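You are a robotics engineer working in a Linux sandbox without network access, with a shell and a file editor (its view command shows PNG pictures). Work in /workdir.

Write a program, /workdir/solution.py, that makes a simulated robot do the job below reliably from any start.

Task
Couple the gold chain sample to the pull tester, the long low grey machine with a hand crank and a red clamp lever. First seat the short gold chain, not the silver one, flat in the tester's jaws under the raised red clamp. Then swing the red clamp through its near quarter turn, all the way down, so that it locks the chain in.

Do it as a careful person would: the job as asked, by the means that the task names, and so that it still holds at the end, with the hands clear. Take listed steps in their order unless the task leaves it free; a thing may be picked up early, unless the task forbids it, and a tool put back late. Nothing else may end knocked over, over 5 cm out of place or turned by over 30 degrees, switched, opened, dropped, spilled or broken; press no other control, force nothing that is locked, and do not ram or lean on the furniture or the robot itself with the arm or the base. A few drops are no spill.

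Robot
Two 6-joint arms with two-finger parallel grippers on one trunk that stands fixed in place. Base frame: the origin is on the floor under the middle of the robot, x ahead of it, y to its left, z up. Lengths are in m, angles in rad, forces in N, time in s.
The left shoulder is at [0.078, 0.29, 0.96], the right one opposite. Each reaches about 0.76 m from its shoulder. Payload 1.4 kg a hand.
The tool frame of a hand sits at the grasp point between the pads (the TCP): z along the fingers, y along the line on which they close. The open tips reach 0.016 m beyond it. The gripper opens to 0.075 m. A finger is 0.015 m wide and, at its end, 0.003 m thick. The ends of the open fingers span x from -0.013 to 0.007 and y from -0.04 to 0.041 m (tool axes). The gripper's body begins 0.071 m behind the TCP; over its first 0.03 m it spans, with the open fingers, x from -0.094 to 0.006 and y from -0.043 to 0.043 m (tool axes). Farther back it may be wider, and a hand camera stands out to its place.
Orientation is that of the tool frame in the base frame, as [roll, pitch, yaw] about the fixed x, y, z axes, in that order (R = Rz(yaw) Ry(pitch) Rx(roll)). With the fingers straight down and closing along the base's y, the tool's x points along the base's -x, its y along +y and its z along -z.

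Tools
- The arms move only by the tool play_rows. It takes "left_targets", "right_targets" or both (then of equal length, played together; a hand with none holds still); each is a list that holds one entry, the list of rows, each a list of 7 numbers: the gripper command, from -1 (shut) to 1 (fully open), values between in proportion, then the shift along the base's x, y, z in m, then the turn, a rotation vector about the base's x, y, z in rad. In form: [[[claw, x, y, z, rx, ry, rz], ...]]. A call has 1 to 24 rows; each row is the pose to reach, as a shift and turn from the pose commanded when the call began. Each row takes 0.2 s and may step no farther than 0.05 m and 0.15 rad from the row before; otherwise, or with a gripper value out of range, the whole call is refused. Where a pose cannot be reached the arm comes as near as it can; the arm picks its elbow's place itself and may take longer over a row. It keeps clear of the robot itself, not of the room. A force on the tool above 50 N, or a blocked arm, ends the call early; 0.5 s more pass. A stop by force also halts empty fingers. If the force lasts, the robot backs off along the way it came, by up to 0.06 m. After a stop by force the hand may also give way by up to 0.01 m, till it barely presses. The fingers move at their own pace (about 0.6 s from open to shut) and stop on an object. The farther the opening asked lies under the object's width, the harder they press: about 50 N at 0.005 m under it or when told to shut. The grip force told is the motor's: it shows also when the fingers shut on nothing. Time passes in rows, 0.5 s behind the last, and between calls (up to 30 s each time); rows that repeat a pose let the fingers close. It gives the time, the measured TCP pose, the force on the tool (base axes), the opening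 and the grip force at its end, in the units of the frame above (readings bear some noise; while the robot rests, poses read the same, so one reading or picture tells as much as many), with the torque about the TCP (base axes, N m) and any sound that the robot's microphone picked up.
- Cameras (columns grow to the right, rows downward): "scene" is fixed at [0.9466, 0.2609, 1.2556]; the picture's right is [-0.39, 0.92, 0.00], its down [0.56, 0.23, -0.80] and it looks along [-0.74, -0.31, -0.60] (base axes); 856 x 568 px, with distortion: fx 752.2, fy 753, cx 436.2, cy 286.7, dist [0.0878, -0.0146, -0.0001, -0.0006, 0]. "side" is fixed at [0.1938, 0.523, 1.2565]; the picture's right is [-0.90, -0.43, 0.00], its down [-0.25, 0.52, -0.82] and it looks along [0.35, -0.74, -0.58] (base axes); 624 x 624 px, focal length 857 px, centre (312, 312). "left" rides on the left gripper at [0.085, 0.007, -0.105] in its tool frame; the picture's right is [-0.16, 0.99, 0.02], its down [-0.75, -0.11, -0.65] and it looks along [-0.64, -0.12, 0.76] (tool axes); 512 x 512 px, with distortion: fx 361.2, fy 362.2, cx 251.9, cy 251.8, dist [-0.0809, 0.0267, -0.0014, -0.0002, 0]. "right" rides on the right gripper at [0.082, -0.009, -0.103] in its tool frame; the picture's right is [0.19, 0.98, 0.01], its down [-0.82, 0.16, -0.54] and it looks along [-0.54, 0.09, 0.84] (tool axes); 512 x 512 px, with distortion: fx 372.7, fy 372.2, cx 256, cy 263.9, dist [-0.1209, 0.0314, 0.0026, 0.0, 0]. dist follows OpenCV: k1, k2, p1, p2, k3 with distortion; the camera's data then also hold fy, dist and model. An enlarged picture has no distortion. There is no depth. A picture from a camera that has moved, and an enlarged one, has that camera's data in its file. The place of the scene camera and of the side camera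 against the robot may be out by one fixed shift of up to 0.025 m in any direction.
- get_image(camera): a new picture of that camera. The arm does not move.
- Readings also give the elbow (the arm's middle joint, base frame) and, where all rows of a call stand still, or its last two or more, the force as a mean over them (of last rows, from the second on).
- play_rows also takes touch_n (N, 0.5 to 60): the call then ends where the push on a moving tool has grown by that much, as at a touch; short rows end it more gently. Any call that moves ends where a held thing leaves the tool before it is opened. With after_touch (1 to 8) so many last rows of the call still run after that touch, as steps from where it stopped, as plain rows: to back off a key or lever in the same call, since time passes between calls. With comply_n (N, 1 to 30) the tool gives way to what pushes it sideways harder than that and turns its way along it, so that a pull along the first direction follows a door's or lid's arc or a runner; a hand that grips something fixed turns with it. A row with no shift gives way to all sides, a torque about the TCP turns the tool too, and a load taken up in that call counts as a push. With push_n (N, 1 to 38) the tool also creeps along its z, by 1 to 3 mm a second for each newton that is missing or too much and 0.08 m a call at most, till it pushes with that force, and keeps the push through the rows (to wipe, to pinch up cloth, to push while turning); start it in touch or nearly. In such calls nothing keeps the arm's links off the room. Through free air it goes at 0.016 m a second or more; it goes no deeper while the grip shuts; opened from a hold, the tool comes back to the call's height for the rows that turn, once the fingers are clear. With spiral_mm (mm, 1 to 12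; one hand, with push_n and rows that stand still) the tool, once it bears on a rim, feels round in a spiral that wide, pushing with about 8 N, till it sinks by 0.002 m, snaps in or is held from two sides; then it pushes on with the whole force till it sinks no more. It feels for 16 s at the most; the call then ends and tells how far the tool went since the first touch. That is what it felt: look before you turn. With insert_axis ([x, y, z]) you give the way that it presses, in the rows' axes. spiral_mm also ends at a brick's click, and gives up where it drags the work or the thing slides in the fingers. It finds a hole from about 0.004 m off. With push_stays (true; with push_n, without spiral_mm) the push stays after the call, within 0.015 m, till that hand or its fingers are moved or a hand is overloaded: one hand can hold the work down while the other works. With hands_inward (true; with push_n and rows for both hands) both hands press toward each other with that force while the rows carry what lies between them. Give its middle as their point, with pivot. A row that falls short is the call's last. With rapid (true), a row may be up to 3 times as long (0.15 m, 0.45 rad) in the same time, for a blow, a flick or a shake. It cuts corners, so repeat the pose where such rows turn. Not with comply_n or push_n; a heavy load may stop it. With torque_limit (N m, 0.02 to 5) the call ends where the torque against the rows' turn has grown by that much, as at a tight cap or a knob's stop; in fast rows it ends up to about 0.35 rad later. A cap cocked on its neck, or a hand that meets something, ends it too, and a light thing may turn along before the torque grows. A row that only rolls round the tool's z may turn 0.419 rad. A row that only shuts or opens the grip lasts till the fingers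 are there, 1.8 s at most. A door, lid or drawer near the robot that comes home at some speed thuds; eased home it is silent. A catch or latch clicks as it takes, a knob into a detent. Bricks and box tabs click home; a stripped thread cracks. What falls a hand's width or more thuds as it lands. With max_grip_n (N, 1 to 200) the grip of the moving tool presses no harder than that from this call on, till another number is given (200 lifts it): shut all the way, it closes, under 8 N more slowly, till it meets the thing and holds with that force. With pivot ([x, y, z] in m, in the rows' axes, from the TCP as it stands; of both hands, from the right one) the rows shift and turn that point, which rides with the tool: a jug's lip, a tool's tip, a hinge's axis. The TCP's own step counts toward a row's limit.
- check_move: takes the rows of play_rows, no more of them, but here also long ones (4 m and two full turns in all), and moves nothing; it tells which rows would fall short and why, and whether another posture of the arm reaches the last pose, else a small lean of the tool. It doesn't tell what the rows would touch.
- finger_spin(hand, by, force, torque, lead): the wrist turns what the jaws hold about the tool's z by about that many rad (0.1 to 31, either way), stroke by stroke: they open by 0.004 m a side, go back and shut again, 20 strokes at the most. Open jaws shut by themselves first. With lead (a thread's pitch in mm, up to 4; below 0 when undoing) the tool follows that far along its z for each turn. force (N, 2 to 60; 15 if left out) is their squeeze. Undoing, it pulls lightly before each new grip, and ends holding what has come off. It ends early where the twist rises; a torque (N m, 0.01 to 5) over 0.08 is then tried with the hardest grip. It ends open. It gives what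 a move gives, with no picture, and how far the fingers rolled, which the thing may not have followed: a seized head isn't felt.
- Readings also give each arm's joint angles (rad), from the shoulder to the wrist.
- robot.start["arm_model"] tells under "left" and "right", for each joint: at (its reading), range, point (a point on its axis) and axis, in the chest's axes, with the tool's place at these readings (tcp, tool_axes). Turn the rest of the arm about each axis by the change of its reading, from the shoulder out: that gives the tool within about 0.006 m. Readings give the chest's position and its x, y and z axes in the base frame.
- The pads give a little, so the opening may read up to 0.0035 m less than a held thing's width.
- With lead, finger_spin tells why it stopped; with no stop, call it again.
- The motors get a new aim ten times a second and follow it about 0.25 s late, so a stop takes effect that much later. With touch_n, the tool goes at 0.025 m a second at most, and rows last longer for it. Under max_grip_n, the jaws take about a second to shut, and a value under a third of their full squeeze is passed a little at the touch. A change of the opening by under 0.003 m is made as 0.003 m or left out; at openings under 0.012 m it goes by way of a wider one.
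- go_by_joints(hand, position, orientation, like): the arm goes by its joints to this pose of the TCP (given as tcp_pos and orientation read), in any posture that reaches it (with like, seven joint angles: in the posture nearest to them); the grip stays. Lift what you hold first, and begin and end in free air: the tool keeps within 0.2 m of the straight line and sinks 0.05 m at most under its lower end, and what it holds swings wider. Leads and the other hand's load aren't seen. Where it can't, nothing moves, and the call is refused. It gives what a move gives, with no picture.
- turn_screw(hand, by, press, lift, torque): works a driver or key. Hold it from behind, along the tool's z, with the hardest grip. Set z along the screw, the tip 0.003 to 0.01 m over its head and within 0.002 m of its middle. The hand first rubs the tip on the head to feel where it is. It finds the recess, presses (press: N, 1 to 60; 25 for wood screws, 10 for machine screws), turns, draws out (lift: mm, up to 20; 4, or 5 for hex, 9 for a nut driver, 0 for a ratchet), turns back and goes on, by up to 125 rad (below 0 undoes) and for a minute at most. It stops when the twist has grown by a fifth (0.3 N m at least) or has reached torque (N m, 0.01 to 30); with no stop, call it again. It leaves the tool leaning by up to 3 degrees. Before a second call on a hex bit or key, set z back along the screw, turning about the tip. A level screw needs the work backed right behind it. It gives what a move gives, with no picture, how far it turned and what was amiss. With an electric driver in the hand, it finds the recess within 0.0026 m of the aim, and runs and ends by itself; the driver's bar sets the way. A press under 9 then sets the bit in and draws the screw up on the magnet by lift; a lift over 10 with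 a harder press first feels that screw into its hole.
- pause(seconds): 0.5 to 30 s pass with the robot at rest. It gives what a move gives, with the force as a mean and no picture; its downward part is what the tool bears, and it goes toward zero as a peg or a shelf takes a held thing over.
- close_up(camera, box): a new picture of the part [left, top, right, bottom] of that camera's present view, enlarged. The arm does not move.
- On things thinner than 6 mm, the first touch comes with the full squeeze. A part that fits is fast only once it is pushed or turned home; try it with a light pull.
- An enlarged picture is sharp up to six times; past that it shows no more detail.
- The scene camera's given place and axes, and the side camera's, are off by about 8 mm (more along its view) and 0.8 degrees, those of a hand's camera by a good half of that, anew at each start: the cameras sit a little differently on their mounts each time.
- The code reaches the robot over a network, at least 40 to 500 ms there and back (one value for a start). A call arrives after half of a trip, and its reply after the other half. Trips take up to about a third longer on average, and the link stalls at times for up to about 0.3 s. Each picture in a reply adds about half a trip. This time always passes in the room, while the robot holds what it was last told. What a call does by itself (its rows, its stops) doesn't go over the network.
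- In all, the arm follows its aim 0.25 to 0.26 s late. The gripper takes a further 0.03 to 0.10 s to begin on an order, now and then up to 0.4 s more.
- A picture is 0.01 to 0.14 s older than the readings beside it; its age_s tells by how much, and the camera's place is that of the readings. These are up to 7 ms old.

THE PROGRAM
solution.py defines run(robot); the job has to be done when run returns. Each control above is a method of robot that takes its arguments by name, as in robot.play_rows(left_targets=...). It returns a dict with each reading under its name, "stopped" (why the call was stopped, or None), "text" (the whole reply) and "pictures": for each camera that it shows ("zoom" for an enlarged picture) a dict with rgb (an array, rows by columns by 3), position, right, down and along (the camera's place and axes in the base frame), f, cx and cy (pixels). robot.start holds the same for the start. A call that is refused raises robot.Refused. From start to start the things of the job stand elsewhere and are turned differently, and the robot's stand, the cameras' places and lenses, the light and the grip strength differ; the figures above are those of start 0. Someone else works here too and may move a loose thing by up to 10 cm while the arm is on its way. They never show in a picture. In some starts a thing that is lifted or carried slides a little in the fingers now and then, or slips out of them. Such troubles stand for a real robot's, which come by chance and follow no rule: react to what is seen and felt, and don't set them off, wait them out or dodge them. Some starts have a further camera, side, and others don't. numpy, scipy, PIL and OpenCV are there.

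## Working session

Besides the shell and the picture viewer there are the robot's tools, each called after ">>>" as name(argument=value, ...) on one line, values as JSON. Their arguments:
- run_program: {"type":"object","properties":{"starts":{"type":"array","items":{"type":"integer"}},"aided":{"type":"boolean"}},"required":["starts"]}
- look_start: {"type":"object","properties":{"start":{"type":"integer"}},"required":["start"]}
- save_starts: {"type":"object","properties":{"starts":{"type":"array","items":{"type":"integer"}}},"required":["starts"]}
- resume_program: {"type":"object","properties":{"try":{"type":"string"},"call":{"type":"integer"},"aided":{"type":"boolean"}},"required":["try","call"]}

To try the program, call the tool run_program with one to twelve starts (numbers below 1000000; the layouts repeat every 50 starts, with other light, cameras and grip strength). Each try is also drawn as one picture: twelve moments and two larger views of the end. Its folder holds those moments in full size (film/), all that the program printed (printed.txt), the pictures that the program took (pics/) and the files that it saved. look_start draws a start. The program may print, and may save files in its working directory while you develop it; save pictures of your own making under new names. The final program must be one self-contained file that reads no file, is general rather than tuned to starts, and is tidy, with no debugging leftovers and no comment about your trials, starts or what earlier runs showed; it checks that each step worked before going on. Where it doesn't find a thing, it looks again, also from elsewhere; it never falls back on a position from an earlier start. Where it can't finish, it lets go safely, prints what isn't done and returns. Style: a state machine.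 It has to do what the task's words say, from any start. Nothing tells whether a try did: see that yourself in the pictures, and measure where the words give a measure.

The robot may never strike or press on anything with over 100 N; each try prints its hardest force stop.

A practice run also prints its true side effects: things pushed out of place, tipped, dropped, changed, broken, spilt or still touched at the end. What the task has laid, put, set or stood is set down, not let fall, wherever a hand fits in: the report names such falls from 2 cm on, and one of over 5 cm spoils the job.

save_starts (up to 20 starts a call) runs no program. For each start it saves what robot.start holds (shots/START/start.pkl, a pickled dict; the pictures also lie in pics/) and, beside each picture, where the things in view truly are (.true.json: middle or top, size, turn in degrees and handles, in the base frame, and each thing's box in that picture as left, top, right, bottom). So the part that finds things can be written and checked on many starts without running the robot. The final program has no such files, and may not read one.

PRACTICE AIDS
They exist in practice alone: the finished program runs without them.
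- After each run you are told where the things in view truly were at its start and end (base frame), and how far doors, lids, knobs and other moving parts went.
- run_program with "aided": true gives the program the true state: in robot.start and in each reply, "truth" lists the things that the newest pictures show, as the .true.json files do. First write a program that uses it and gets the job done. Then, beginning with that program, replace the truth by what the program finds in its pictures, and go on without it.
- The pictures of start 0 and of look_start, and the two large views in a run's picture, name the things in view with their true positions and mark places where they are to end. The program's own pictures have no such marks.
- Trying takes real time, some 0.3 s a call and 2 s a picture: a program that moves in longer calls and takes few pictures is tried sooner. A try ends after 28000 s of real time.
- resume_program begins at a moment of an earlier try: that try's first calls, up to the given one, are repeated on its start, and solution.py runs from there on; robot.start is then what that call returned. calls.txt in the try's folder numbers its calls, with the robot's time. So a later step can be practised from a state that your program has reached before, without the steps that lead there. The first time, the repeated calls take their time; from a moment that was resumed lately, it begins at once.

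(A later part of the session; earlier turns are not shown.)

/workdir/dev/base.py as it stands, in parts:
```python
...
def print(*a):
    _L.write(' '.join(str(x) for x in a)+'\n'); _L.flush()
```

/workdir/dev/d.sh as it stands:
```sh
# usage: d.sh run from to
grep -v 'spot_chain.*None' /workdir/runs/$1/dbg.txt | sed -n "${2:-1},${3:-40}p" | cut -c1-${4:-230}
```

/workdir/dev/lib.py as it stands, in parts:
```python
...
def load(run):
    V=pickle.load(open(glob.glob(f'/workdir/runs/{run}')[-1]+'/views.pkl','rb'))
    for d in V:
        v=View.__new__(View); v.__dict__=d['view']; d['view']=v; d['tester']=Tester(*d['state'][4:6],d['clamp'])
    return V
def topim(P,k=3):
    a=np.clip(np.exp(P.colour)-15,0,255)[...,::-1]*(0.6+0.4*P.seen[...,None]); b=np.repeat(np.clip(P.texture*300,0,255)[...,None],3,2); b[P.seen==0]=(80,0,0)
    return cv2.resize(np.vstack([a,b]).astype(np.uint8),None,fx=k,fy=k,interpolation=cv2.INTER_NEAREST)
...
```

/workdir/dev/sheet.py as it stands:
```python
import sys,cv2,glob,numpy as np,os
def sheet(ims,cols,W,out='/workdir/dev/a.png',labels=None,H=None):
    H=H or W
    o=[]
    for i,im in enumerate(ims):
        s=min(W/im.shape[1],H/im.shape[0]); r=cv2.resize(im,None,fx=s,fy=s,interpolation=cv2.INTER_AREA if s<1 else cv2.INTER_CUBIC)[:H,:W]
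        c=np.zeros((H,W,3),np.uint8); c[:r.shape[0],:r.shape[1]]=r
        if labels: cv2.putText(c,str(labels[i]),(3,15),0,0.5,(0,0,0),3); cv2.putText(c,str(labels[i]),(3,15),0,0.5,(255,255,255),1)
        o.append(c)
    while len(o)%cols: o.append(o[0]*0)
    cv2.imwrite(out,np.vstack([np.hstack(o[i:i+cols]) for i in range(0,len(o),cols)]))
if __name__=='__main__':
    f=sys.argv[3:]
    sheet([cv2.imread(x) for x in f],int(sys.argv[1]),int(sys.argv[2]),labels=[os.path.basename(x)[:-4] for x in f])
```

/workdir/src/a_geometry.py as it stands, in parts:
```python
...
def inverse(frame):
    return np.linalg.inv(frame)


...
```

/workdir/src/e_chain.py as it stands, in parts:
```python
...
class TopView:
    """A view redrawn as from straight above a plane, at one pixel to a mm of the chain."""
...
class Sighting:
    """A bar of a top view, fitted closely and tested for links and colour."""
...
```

```bash
cd /workdir && export OMP_NUM_THREADS=1; sh dev/d.sh 016_start4 1 60 220; echo; sh dev/d.sh 016_start2 1 45 220
```

```text
find_tester t7 c3 l tip[-264.8  516.5  347.4] op75.0 chainNone TRUE (-85.1 389.0 -43.2 89) h6
   read_clamp True lock1 79.5
check_clamp t11 c5 l tip[-68.   23.3 103.7] op75.0 chainNone TRUE (-85.1 389.0 -43.2 89) h6
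   spot_chain v2 lock1 (-84.7 387.9 -43.1 89)
   spot_chain v3 lock0 (-85.4 389.2 -43.1 88)
find_chain t33 c15 l tip[-84.8 391.9  57.5] op75.0 chain(-85.4 389.2 -43.1 88) TRUE (-85.1 389.0 -43.2 89) h6
   judge_chain plan l 0.79 pitch 25 off 0 roll 0 -> 25 at (0.0 0.0 5.3 90)
   spot_chain v4 lock0 (-85.0 386.5 -43.1 89)
   spot_chain v5 lock0 (-58.7 428.2 -43.1 89)
reach_chain t41 c19 l tip[-81.9 386.9 -18.3] op32.4 chain(-58.7 428.2 -43.1 89) TRUE (-58.5 432.8 -43.2 89) h6
   judge_chain plan l 0.79 pitch 25 off 0 roll 0 -> 25 at (0.0 0.0 5.3 90)
   spot_chain v6 lock0 (-58.7 432.3 -43.1 90)
   spot_chain v7 lock0 (-58.7 432.3 -43.1 90)
reach_chain t45 c23 l tip[-56.  429.5 -18. ] op32.4 chain(-58.7 432.3 -43.1 90) TRUE (-58.5 432.8 -43.2 89) h6
   touch_down [-1.7  1.  -1.8  0.3  0.6 -0.3] F[-2.5 -0.9  6.3] strain 12.2
   touch_down [-2.5  0.6 -2.   0.3  0.7 -0.4] F[-4.1 -0.3  6.9] strain 15.8
   gauge_load v8 lock0 slid -0.3 (-63.4 431.7 -11.0 90) TRUE (-64.5 432.7 -10.2 90) h6
pick_chain t59 c33 l tip[-63.5 432.  -11.9] op12.2 chain(-63.4 431.7 -11.0 90) TRUE (-64.5 432.7 -10.2 90) h6
   gauge_load v9 lock1 slid 0.1 (-27.1 -4.1 55.0 91) TRUE (-25.7 -2.3 55.8 91) h12
carry_chain t70 c37 l tip[-26.7  -4.   54.2] op12.2 chain(-27.1 -4.1 55.0 91) TRUE (-25.7 -2.3 55.8 91) h12
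   touch_down [-0.1 -0.2  0.8  0.  -0.1 -0.2] F[-7.1  6.9  2.6] strain 10.1
   gauge_load v10 lock1 slid 12.8 (-2.3 -13.8 7.1 90) TRUE (-1.8 0.4 6.8 90) h12
   touch_down [ 2.7 -8.4 10.4 -1.  -1.1 -0.6] F[ 3.9 -8.6  2.7] strain 20.4
   gauge_load v11 lock1 slid -1.6 (-1.5 6.7 16.3 89) TRUE (-1.0 6.4 15.8 90) h13
   touch_down [ 3.6 -3.2  2.8 -0.7 -1.1 -0.1] F[ 5.8 -5.1  1.5] strain 12.5
   gauge_load v12 lock1 slid 0.5 (3.5 -2.7 7.4 90) TRUE (4.2 -0.4 6.8 91) h12
lay_chain t99 c57 l tip[-17.2  -2.2  54.1] op21.2 chain(3.5 -2.7 7.4 90) TRUE (8.2 -0.3 2.8 90) h6
   spot_chain v13 lock1 (8.2 -2.1 2.8 90)
check_chain t99 c58 l tip[-16.9  -0.5  52.3] op21.2 chain(8.2 -2.1 2.8 90) TRUE (8.2 -0.3 2.8 90) h6
   judge_chain plan r 2.90 pitch 20 off 14 roll -20 -> -15 at (0.0 0.0 4.4 90)
   spot_chain v14 lock1 (8.2 0.4 2.8 90)
   spot_chain v15 lock1 (7.9 0.7 2.8 88)
reach_chain t125 c68 r tip[ 1.  11.8 25.8] op32.0 chain(7.9 0.7 2.8 88) TRUE (8.2 -0.3 2.8 90) h6
   touch_down [-2.2 -0.8  2.4 -0.3  0.7 -0.1] F[-10.1  -3.9   6.7] strain 9.8
   touch_down [ 4.8  3.2  1.1  0.4 -1.1 -0.1] F[-1.8 -1.   4.8] strain 13.0
XX pick_chain Setback('the gold chain is not held by its edges') t137 c75 r tip[17.6 18.7  7.2] op0.0 chain(17.1 4.7 7.2 88) TRUE (22.2 -0.8 2.8 86) h6
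recover t142 c78 r tip[-2.8  2.4 43.9] op21.0 chain(17.1 4.7 7.2 88) TRUE (22.2 -0.8 2.8 86) h6
   read_clamp True lock1 79.5
check_clamp t148 c81 r tip[-48.7 -17.5 132.9] op74.8 chain(17.1 4.7 7.2 88) TRUE (22.2 -0.8 2.8 86) h6
   spot_chain v16 lock1 (22.1 -0.4 2.8 86)
   spot_chain v17 lock1 (22.5 -0.5 2.8 87)
find_chain t154 c85 r tip[-34.8 -21.8  77.6] op74.8 chain(22.5 -0.5 2.8 87) TRUE (22.2 -0.8 2.8 86) h6
   judge_chain plan r 2.40 pitch 10 off 14 roll -5 -> -20 at (0.0 0.0 4.9 90)
XX reach_chain Setback('the right hand has no free way') t157 c87 r tip[-184.3   45.5  168.8] op74.8 chain(22.5 -0.5 2.8 87) TRUE (22.2 -0.8 2.8 86) h6
recover t157 c87 r tip[-184.3   45.5  168.8] op74.8 chain(22.5 -0.5 2.8 87) TRUE (22.2 -0.8 2.8 86) h6
   read_clamp True lock1 79.5
check_clamp t165 c89 r tip[-53.3 -18.3 133.3] op74.8 chain(22.5 -0.5 2.8 87) TRUE (22.2 -0.8 2.8 86) h6
   spot_chain v18 lock1 (22.5 -0.7 2.8 85)
   spot_chain v19 lock1 (22.6 -0.5 2.8 85)
find_chain t170 c93 r tip[-36.4 -21.3  77.6] op74.8 chain(22.6 -0.5 2.8 85) TRUE (22.2 -0.8 2.8 86) h6
recover t174 c95 r tip[-182.6   46.3  169.5] op74.8 chain(22.6 -0.5 2.8 85) TRUE (22.2 -0.8 2.8 86) h6
SWING
heard []

find_tester t6 c3 l tip[-245.6  454.   321.5] op75.0 chainNone TRUE (-101.6 249.0 -46.0 65) h6
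   read_clamp True lock1 79.5
check_clamp t10 c5 l tip[-90.2  34.7 103.3] op75.0 chainNone TRUE (-101.6 249.0 -46.0 65) h6
   spot_chain v0 lock1 (-100.8 251.3 -46.4 64)
   spot_chain v1 lock1 (-101.8 250.1 -46.3 64)
find_chain t18 c9 l tip[-111.8  263.    59. ] op75.0 chain(-101.8 250.1 -46.3 64) TRUE (-101.6 249.0 -46.0 65) h6
   judge_chain plan l 0.61 pitch 25 off 0 roll 0 -> 20 at (0.0 0.0 5.1 90)
   spot_chain v2 lock0 (-101.9 250.1 -46.3 64)
   spot_chain v3 lock0 (-101.9 250.3 -46.3 64)
reach_chain t26 c13 l tip[-99.5 249.3 -22. ] op32.2 chain(-101.9 250.3 -46.3 64) TRUE (-101.6 249.0 -46.0 65) h6
   touch_down [-0.6  0.6 -0.5  0.2  0.3 -0.2] F[-3.2  0.5  4.9] strain 12.1
   touch_down [-1.9  1.2 -0.9  0.4  0.7 -0. ] F[-3.9  1.9  8.4] strain 15.7
   gauge_load v4 lock0 slid -0.7 (-105.5 252.2 -13.4 64) TRUE (-105.4 251.2 -13.0 64) h7
pick_chain t43 c23 l tip[-105.2  252.8  -14.2] op12.5 chain(-105.5 252.2 -13.4 64) TRUE (-105.4 251.2 -13.0 64) h7
   gauge_load v5 lock1 slid -0.7 (-20.3 -0.5 53.4 90) TRUE (-20.2 1.1 53.0 91) h11
carry_chain t54 c27 l tip[-20.   -1.3  52.5] op12.5 chain(-20.3 -0.5 53.4 90) TRUE (-20.2 1.1 53.0 91) h11
   touch_down [ 0.9 -1.3  1.  -0.3 -0.1 -0.2] F[ 0.  -0.1  2.1] strain 10.3
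   gauge_load v6 lock1 slid 1.0 (-0.5 -3.5 6.0 90) TRUE (-0.2 1.0 6.0 90) h10
   touch_down [ 1.8 -1.3  0.8 -0.4 -0.5  0. ] F[-0.2  1.3  5.1] strain 14.1
   gauge_load v7 lock1 slid 0.3 (-0.2 0.7 6.1 90) TRUE (-1.0 5.0 6.0 91) h11
lay_chain t82 c44 l tip[-16.2   0.8  55.6] op21.4 chain(-0.2 0.7 6.1 90) TRUE (2.0 4.8 3.0 90) h6
   spot_chain v8 lock1 (1.0 4.1 3.0 90)
check_chain t82 c45 l tip[-15.8   3.6  54.5] op21.4 chain(1.0 4.1 3.0 90) TRUE (2.0 4.8 3.0 90) h6
   judge_chain plan r 1.82 pitch 15 off 0 roll -20 -> -20 at (0.0 0.0 5.1 90)
   spot_chain v9 lock1 (2.0 6.1 3.0 90)
   spot_chain v10 lock1 (2.0 5.8 3.0 90)
reach_chain t112 c57 r tip[-7.1  3.6 25.6] op32.1 chain(2.0 5.8 3.0 90) TRUE (2.0 4.8 3.0 90) h6
   touch_down [ 1.5  1.4  3.8  0.2 -0.4  0.3] F[4.1 3.4 5.1] strain 11.4
   touch_down [ 2.   1.5  1.4  0.5 -0.5  0.2] F[3.2 2.8 4.6] strain 13.0
XX pick_chain Setback('the gold chain is not held by its edges') t125 c64 r tip[6.4 7.9 4.9] op0.0 chain(6.3 7.9 5.2 90) TRUE (23.1 5.7 3.0 88) h6
recover t131 c67 r tip[-8.4 -2.9 45.8] op21.0 chain(6.3 7.9 5.2 90) TRUE (23.1 5.7 3.0 88) h6
   read_clamp True lock1 79.5
check_clamp t137 c70 r tip[-76.3 -32.6 111.9] op75.0 chain(6.3 7.9 5.2 90) TRUE (23.1 5.7 3.0 88) h6
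   spot_chain v11 lock1 (24.2 6.0 3.0 87)
   spot_chain v12 lock1 (23.9 6.1 3.0 88)
find_chain t143 c74 r tip[-39.7 -24.2  83.3] op75.0 chain(23.9 6.1 3.0 88) TRUE (23.1 5.7 3.0 88) h6
recover t147 c76 r tip[-227.3  -55.8  148.3] op75.0 chain(23.9 6.1 3.0 88) TRUE (23.1 5.7 3.0 88) h6
   read_clamp True lock1 79.5
check_clamp t154 c78 r tip[-79.4 -32.6 122.3] op75.0 chain(23.9 6.1 3.0 88) TRUE (23.1 5.7 3.0 88) h6
   spot_chain v13 lock1 (23.9 6.1 3.0 88)
   spot_chain v14 lock1 (23.9 6.1 3.0 88)
find_chain t160 c82 r tip[-41.2 -27.3  71.9] op75.0 chain(23.9 6.1 3.0 88) TRUE (23.1 5.7 3.0 88) h6
recover t163 c84 r tip[-230.4  -53.4  148.6] op75.0 chain(23.9 6.1 3.0 88) TRUE (23.1 5.7 3.0 88) h6
SWING
heard []
```

View /workdir/runs/016_start5/film.png

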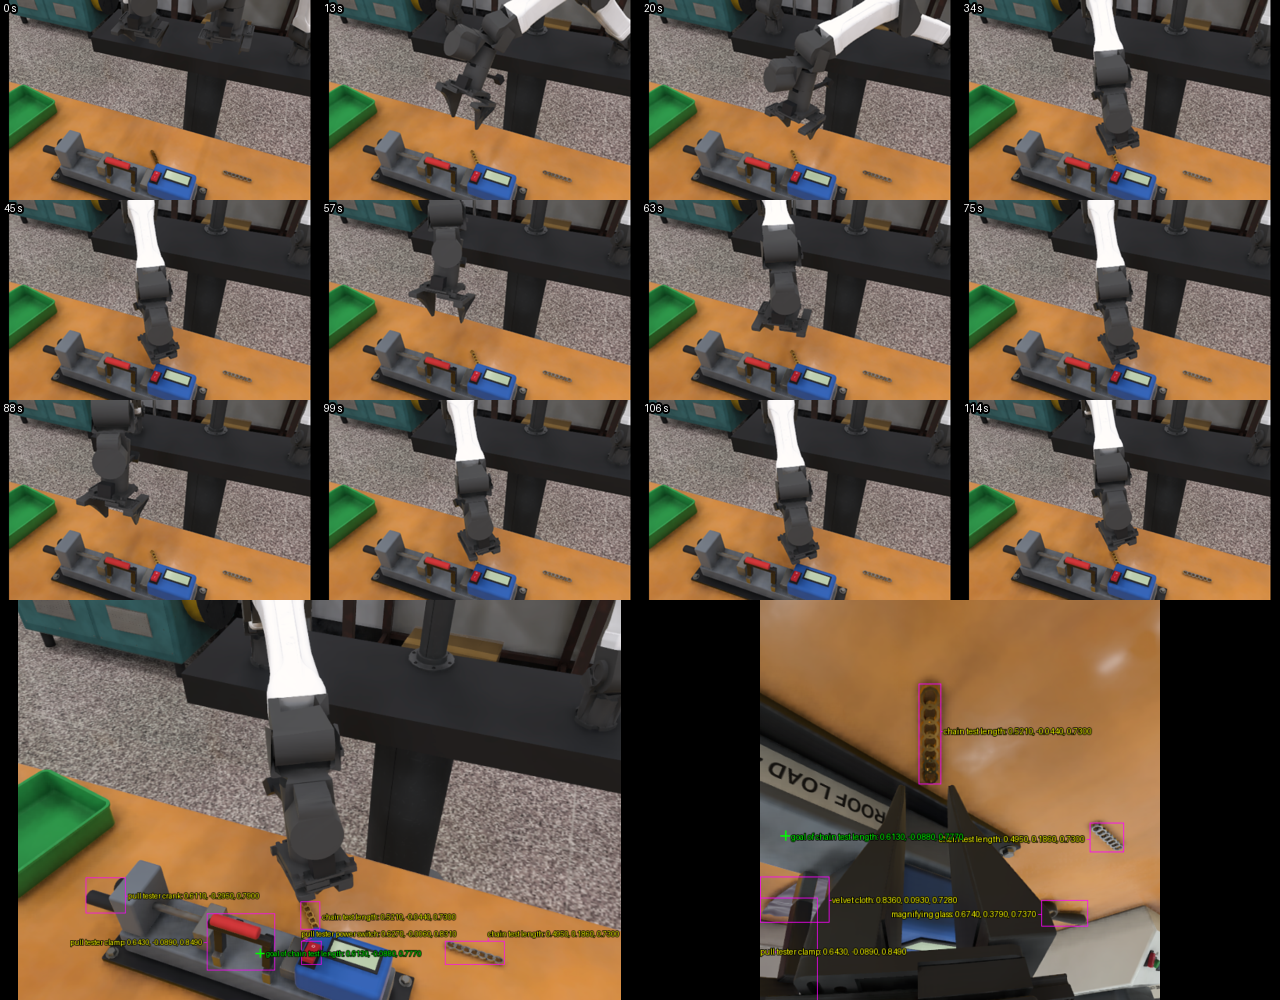

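```bash
cd /workdir && export OMP_NUM_THREADS=1; ls runs/016_start5/film; sh dev/d.sh 016_start5 1 16 220; cat > dev/t17.py <<'E'
from lib import *
import json
run='016_start5'
L=pickle.load(open(f'/workdir/runs/{run}/log.pkl','rb'))
print([(i,round(r['time'])) for i,(n,k,r) in enumerate(L) if 'time' in r and (100<r['time']<110 or 40<r['time']<48)])
E
cd dev; python t17.py; python -c "
import cv2,glob,numpy as np
f=sorted(glob.glob('/workdir/runs/016_start5/film/*'))
ims=[cv2.imread(x) for x in f]; print([i.shape for i in ims])
"
```

```text
00_0s.png
01_13s.png
02_20s.png
03_34s.png
04_45s.png
05_57s.png
06_63s.png
07_75s.png
08_88s.png
09_99s.png
10_106s.png
11_114s.png
find_tester t7 c3 l tip[-298.   492.2  332.7] op75.1 chainNone TRUE (-92.7 42.4 -47.3 43) h6
   read_clamp True lock1 81.0
check_clamp t12 c6 l tip[-102.1    5.4   87. ] op75.1 chainNone TRUE (-92.7 42.4 -47.3 43) h6
   spot_chain v0 lock1 (-92.2 41.8 -46.5 43)
   spot_chain v1 lock1 (-91.9 42.0 -46.7 43)
find_chain t20 c10 l tip[-125.9   39.7   39.6] op75.1 chain(-91.9 42.0 -46.7 43) TRUE (-92.7 42.4 -47.3 43) h6
   judge_chain plan r 0.71 pitch 15 off 0 roll 0 -> -20 at (0.0 0.0 5.1 90)
   spot_chain v2 lock1 (-92.7 42.6 -46.8 42)
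   spot_chain v3 lock1 (-92.7 42.6 -46.8 43)
reach_chain t37 c20 r tip[-88.1  41.6 -20. ] op32.0 chain(-92.7 42.6 -46.8 43) TRUE (-92.7 42.4 -47.3 43) h6
   touch_down [-0.7 -0.4 10.5  0.1 -0.   0. ] F[-5.5 -4.5  5.1] strain 20.1
   touch_down [ 1.2 -1.8 10.3 -0.3 -0.1 -0.4] F[-7.3 -5.5  7.6] strain 26.0
XX pick_chain Setback('the gold chain is not held by its edges') t47 c26 r tip[-88.3  37.9 -37.8] op0.0 chain(-88.3 37.8 -40.1 42) TRUE (-92.7 42.4 -47.3 43) h6
recover t53 c29 r tip[-98.   28.1   4.3] op21.1 chain(-88.3 37.8 -40.1 42) TRUE (-92.7 42.4 -47.3 43) h6
   read_clamp True lock1 81.0
check_clamp t57 c32 r tip[-78.2 -29.2 118.2] op75.1 chain(-88.3 37.8 -40.1 42) TRUE (-92.7 42.4 -47.3 43) h6
[(21, 41), (22, 42), (23, 44), (24, 45), (25, 47), (60, 101), (61, 102), (62, 104), (63, 106), (64, 107), (65, 108)]
[(400, 640, 3), (400, 640, 3), (400, 640, 3), (400, 640, 3), (400, 640, 3), (400, 640, 3), (400, 640, 3), (400, 640, 3), (400, 640, 3), (400, 640, 3), (400, 640, 3), (400, 640, 3)]
```

```bash
cd /workdir/dev && export OMP_NUM_THREADS=1; cat sheet.py; cat > t18.py <<'E'
from lib import *
ims=[]
for run in sorted(glob.glob('/workdir/runs/016_*')):
    V=load(run.split('/')[-1])
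    for i,d in enumerate(V):
        if 'plane' not in d: continue
        top=TopView(d['view'],d['tester'],d['plane'],(0.09,0.02))
        S=[Sighting(top,complex(*top.middle)+s,0) for s in (-24,0,24)]
        txt='%s v%d z%.0f '%(run[-7:],i,d['plane'][2,3]*1e3)+' '.join('%.1f:%.2f/%.2f%s'%((inverse(top.plane)@s.pose)[0,3]*1e3,s.merit,s.shown,'+' if s.shown and s.is_chain and s.is_gold else '-') for s in S)
        print(txt,d['true'])
        im=cv2.resize(topim(top,2),(370,160)); cv2.putText(im,txt[:20],(2,12),0,0.45,(255,255,255)); ims.append(im)
while len(ims)%4: ims.append(ims[0]*0)
cv2.imwrite('a.png',np.vstack([np.hstack(ims[i:i+4]) for i in range(0,len(ims),4)]))
E
python t18.py
```

```text
import sys,cv2,glob,numpy as np,os
def sheet(ims,cols,W,out='/workdir/dev/a.png',labels=None,H=None):
    H=H or W
    o=[]
    for i,im in enumerate(ims):
        s=min(W/im.shape[1],H/im.shape[0]); r=cv2.resize(im,None,fx=s,fy=s,interpolation=cv2.INTER_AREA if s<1 else cv2.INTER_CUBIC)[:H,:W]
        c=np.zeros((H,W,3),np.uint8); c[:r.shape[0],:r.shape[1]]=r
        if labels: cv2.putText(c,str(labels[i]),(3,15),0,0.5,(0,0,0),3); cv2.putText(c,str(labels[i]),(3,15),0,0.5,(255,255,255),1)
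        o.append(c)
    while len(o)%cols: o.append(o[0]*0)
    cv2.imwrite(out,np.vstack([np.hstack(o[i:i+cols]) for i in range(0,len(o),cols)]))
if __name__=='__main__':
    f=sys.argv[3:]
    sheet([cv2.imread(x) for x in f],int(sys.argv[1]),int(sys.argv[2]),labels=[os.path.basename(x)[:-4] for x in f])
_start1 v4 z-18 -11.4:0.34/0.92+ 0.3:0.45/0.87+ 12.1:0.31/0.80+ TRUE (-178.4 164.5 -18.7 154) h8
_start1 v5 z55 -11.7:0.36/0.91+ 0.0:0.45/0.86+ 12.1:0.33/0.79+ TRUE (-28.6 -2.6 54.3 91) h13
_start1 v6 z7 -11.7:0.30/0.52+ 0.0:0.32/0.62+ 12.0:0.29/0.66+ TRUE (-1.5 0.2 7.3 90) h14
start18 v6 z-15 -11.9:0.36/0.95+ -0.0:0.47/0.95+ 11.9:0.33/0.97- TRUE (-220.6 341.1 -16.4 96) h7
start18 v7 z8 -11.9:0.41/1.00- 0.0:0.54/1.00+ 11.9:0.39/1.00- TRUE (-163.1 96.2 6.6 140) h7
start18 v8 z-44 -11.0:0.38/0.96+ 0.0:0.48/0.96+ 11.6:0.37/0.96- TRUE (-166.1 94.3 -46.4 140) h7
start18 v13 z-15 -11.9:0.47/0.95+ 0.0:0.58/1.00+ 11.9:0.42/0.89+ TRUE (-206.6 145.6 -16.4 140) h7
start18 v14 z54 -11.9:0.48/0.94+ 0.0:0.60/1.00+ 12.0:0.47/0.89+ TRUE (-25.9 1.9 54.6 89) h14
start18 v15 z7 -12.3:0.50/0.86+ -0.0:0.55/0.93+ 11.9:0.41/0.89+ TRUE (-3.0 0.2 6.6 89) h13
_start2 v4 z-13 -12.0:0.30/0.96+ 0.0:0.36/0.96+ 4.1:0.29/0.92- TRUE (-105.4 251.2 -13.0 64) h7
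_start2 v5 z53 -11.6:0.43/0.95+ -0.0:0.54/0.96+ 12.3:0.43/0.94- TRUE (-20.2 1.1 53.0 91) h11
_start2 v6 z6 -11.3:0.22/0.50+ 0.3:0.25/0.61+ 12.0:0.23/0.70+ TRUE (-0.2 1.0 6.0 90) h10
_start2 v7 z6 -11.0:0.18/0.38- 0.4:0.23/0.50+ 23.3:0.22/0.62- TRUE (-1.0 5.0 6.0 91) h11
start24 v4 z-22 -11.1:0.32/0.84+ -0.0:0.35/0.78+ 12.2:0.27/0.68+ TRUE (-195.4 234.7 -23.8 38) h9
start24 v5 z4 -7.6:0.18/0.74- 2.1:0.19/0.66- 14.7:0.17/0.49- TRUE (-165.9 35.7 2.2 1) h7
start24 v6 z-50 -24.4:0.32/0.88- -12.2:0.30/0.74- 11.3:0.17/0.44- TRUE (-164.3 29.9 -51.8 0) h7
start24 v7 z-50 -12.6:0.31/0.95+ -0.0:0.35/0.86+ 12.2:0.33/0.76- TRUE (-180.5 31.2 -51.8 0) h7
start24 v8 z-51 -11.9:0.28/0.91- -0.0:0.33/0.91- 12.5:0.30/0.71- TRUE (-156.2 29.8 -51.8 0) h7
start24 v12 z-25 -12.1:0.26/0.87- -0.3:0.33/0.81+ 12.2:0.23/0.70+ TRUE (-160.0 27.3 -25.8 0) h9
start24 v13 z45 -11.5:0.37/0.86+ -0.0:0.47/0.82+ 12.5:0.38/0.72+ TRUE (-37.2 -1.6 44.2 90) h16
start24 v14 z10 -45.3:0.02/0.05- 13.1:0.06/0.09- 37.0:0.06/0.09- TRUE (-2.0 -0.9 9.2 90) h15
_start3 v6 z-6 -11.1:0.45/0.92- 0.0:0.54/0.90+ 11.1:0.39/0.78+ TRUE (-180.2 -171.4 -7.6 146) h6
_start3 v7 z58 -11.1:0.45/0.92+ -0.0:0.55/0.91+ 10.9:0.40/0.81+ TRUE (-16.7 -5.4 56.4 90) h11
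_start3 v8 z5 -10.8:0.46/0.79+ 0.0:0.50/0.91+ 10.8:0.38/0.88+ TRUE (5.8 4.5 5.4 90) h10
_start3 v9 z5 -11.4:0.43/0.77+ -0.3:0.50/0.89+ 11.1:0.37/0.76+ TRUE (-4.5 -1.0 5.4 90) h9
_start4 v8 z-11 -11.3:0.34/0.92+ -0.0:0.43/0.87+ 12.0:0.30/0.81+ TRUE (-64.5 432.7 -10.2 90) h6
_start4 v9 z55 -11.0:0.31/0.90+ 0.0:0.43/0.86+ 12.3:0.32/0.68+ TRUE (-25.7 -2.3 55.8 91) h12
_start4 v10 z7 -11.9:0.25/0.51+ -11.9:0.25/0.51+ 11.3:0.24/0.53+ TRUE (-1.8 0.4 6.8 90) h12
_start4 v11 z16 -11.6:0.27/0.59+ 0.0:0.31/0.62+ 11.6:0.30/0.67+ TRUE (-1.0 6.4 15.8 90) h13
_start4 v12 z7 -11.3:0.18/0.48+ 0.3:0.21/0.57+ 12.0:0.20/0.63- TRUE (4.2 -0.4 6.8 91) h12
```

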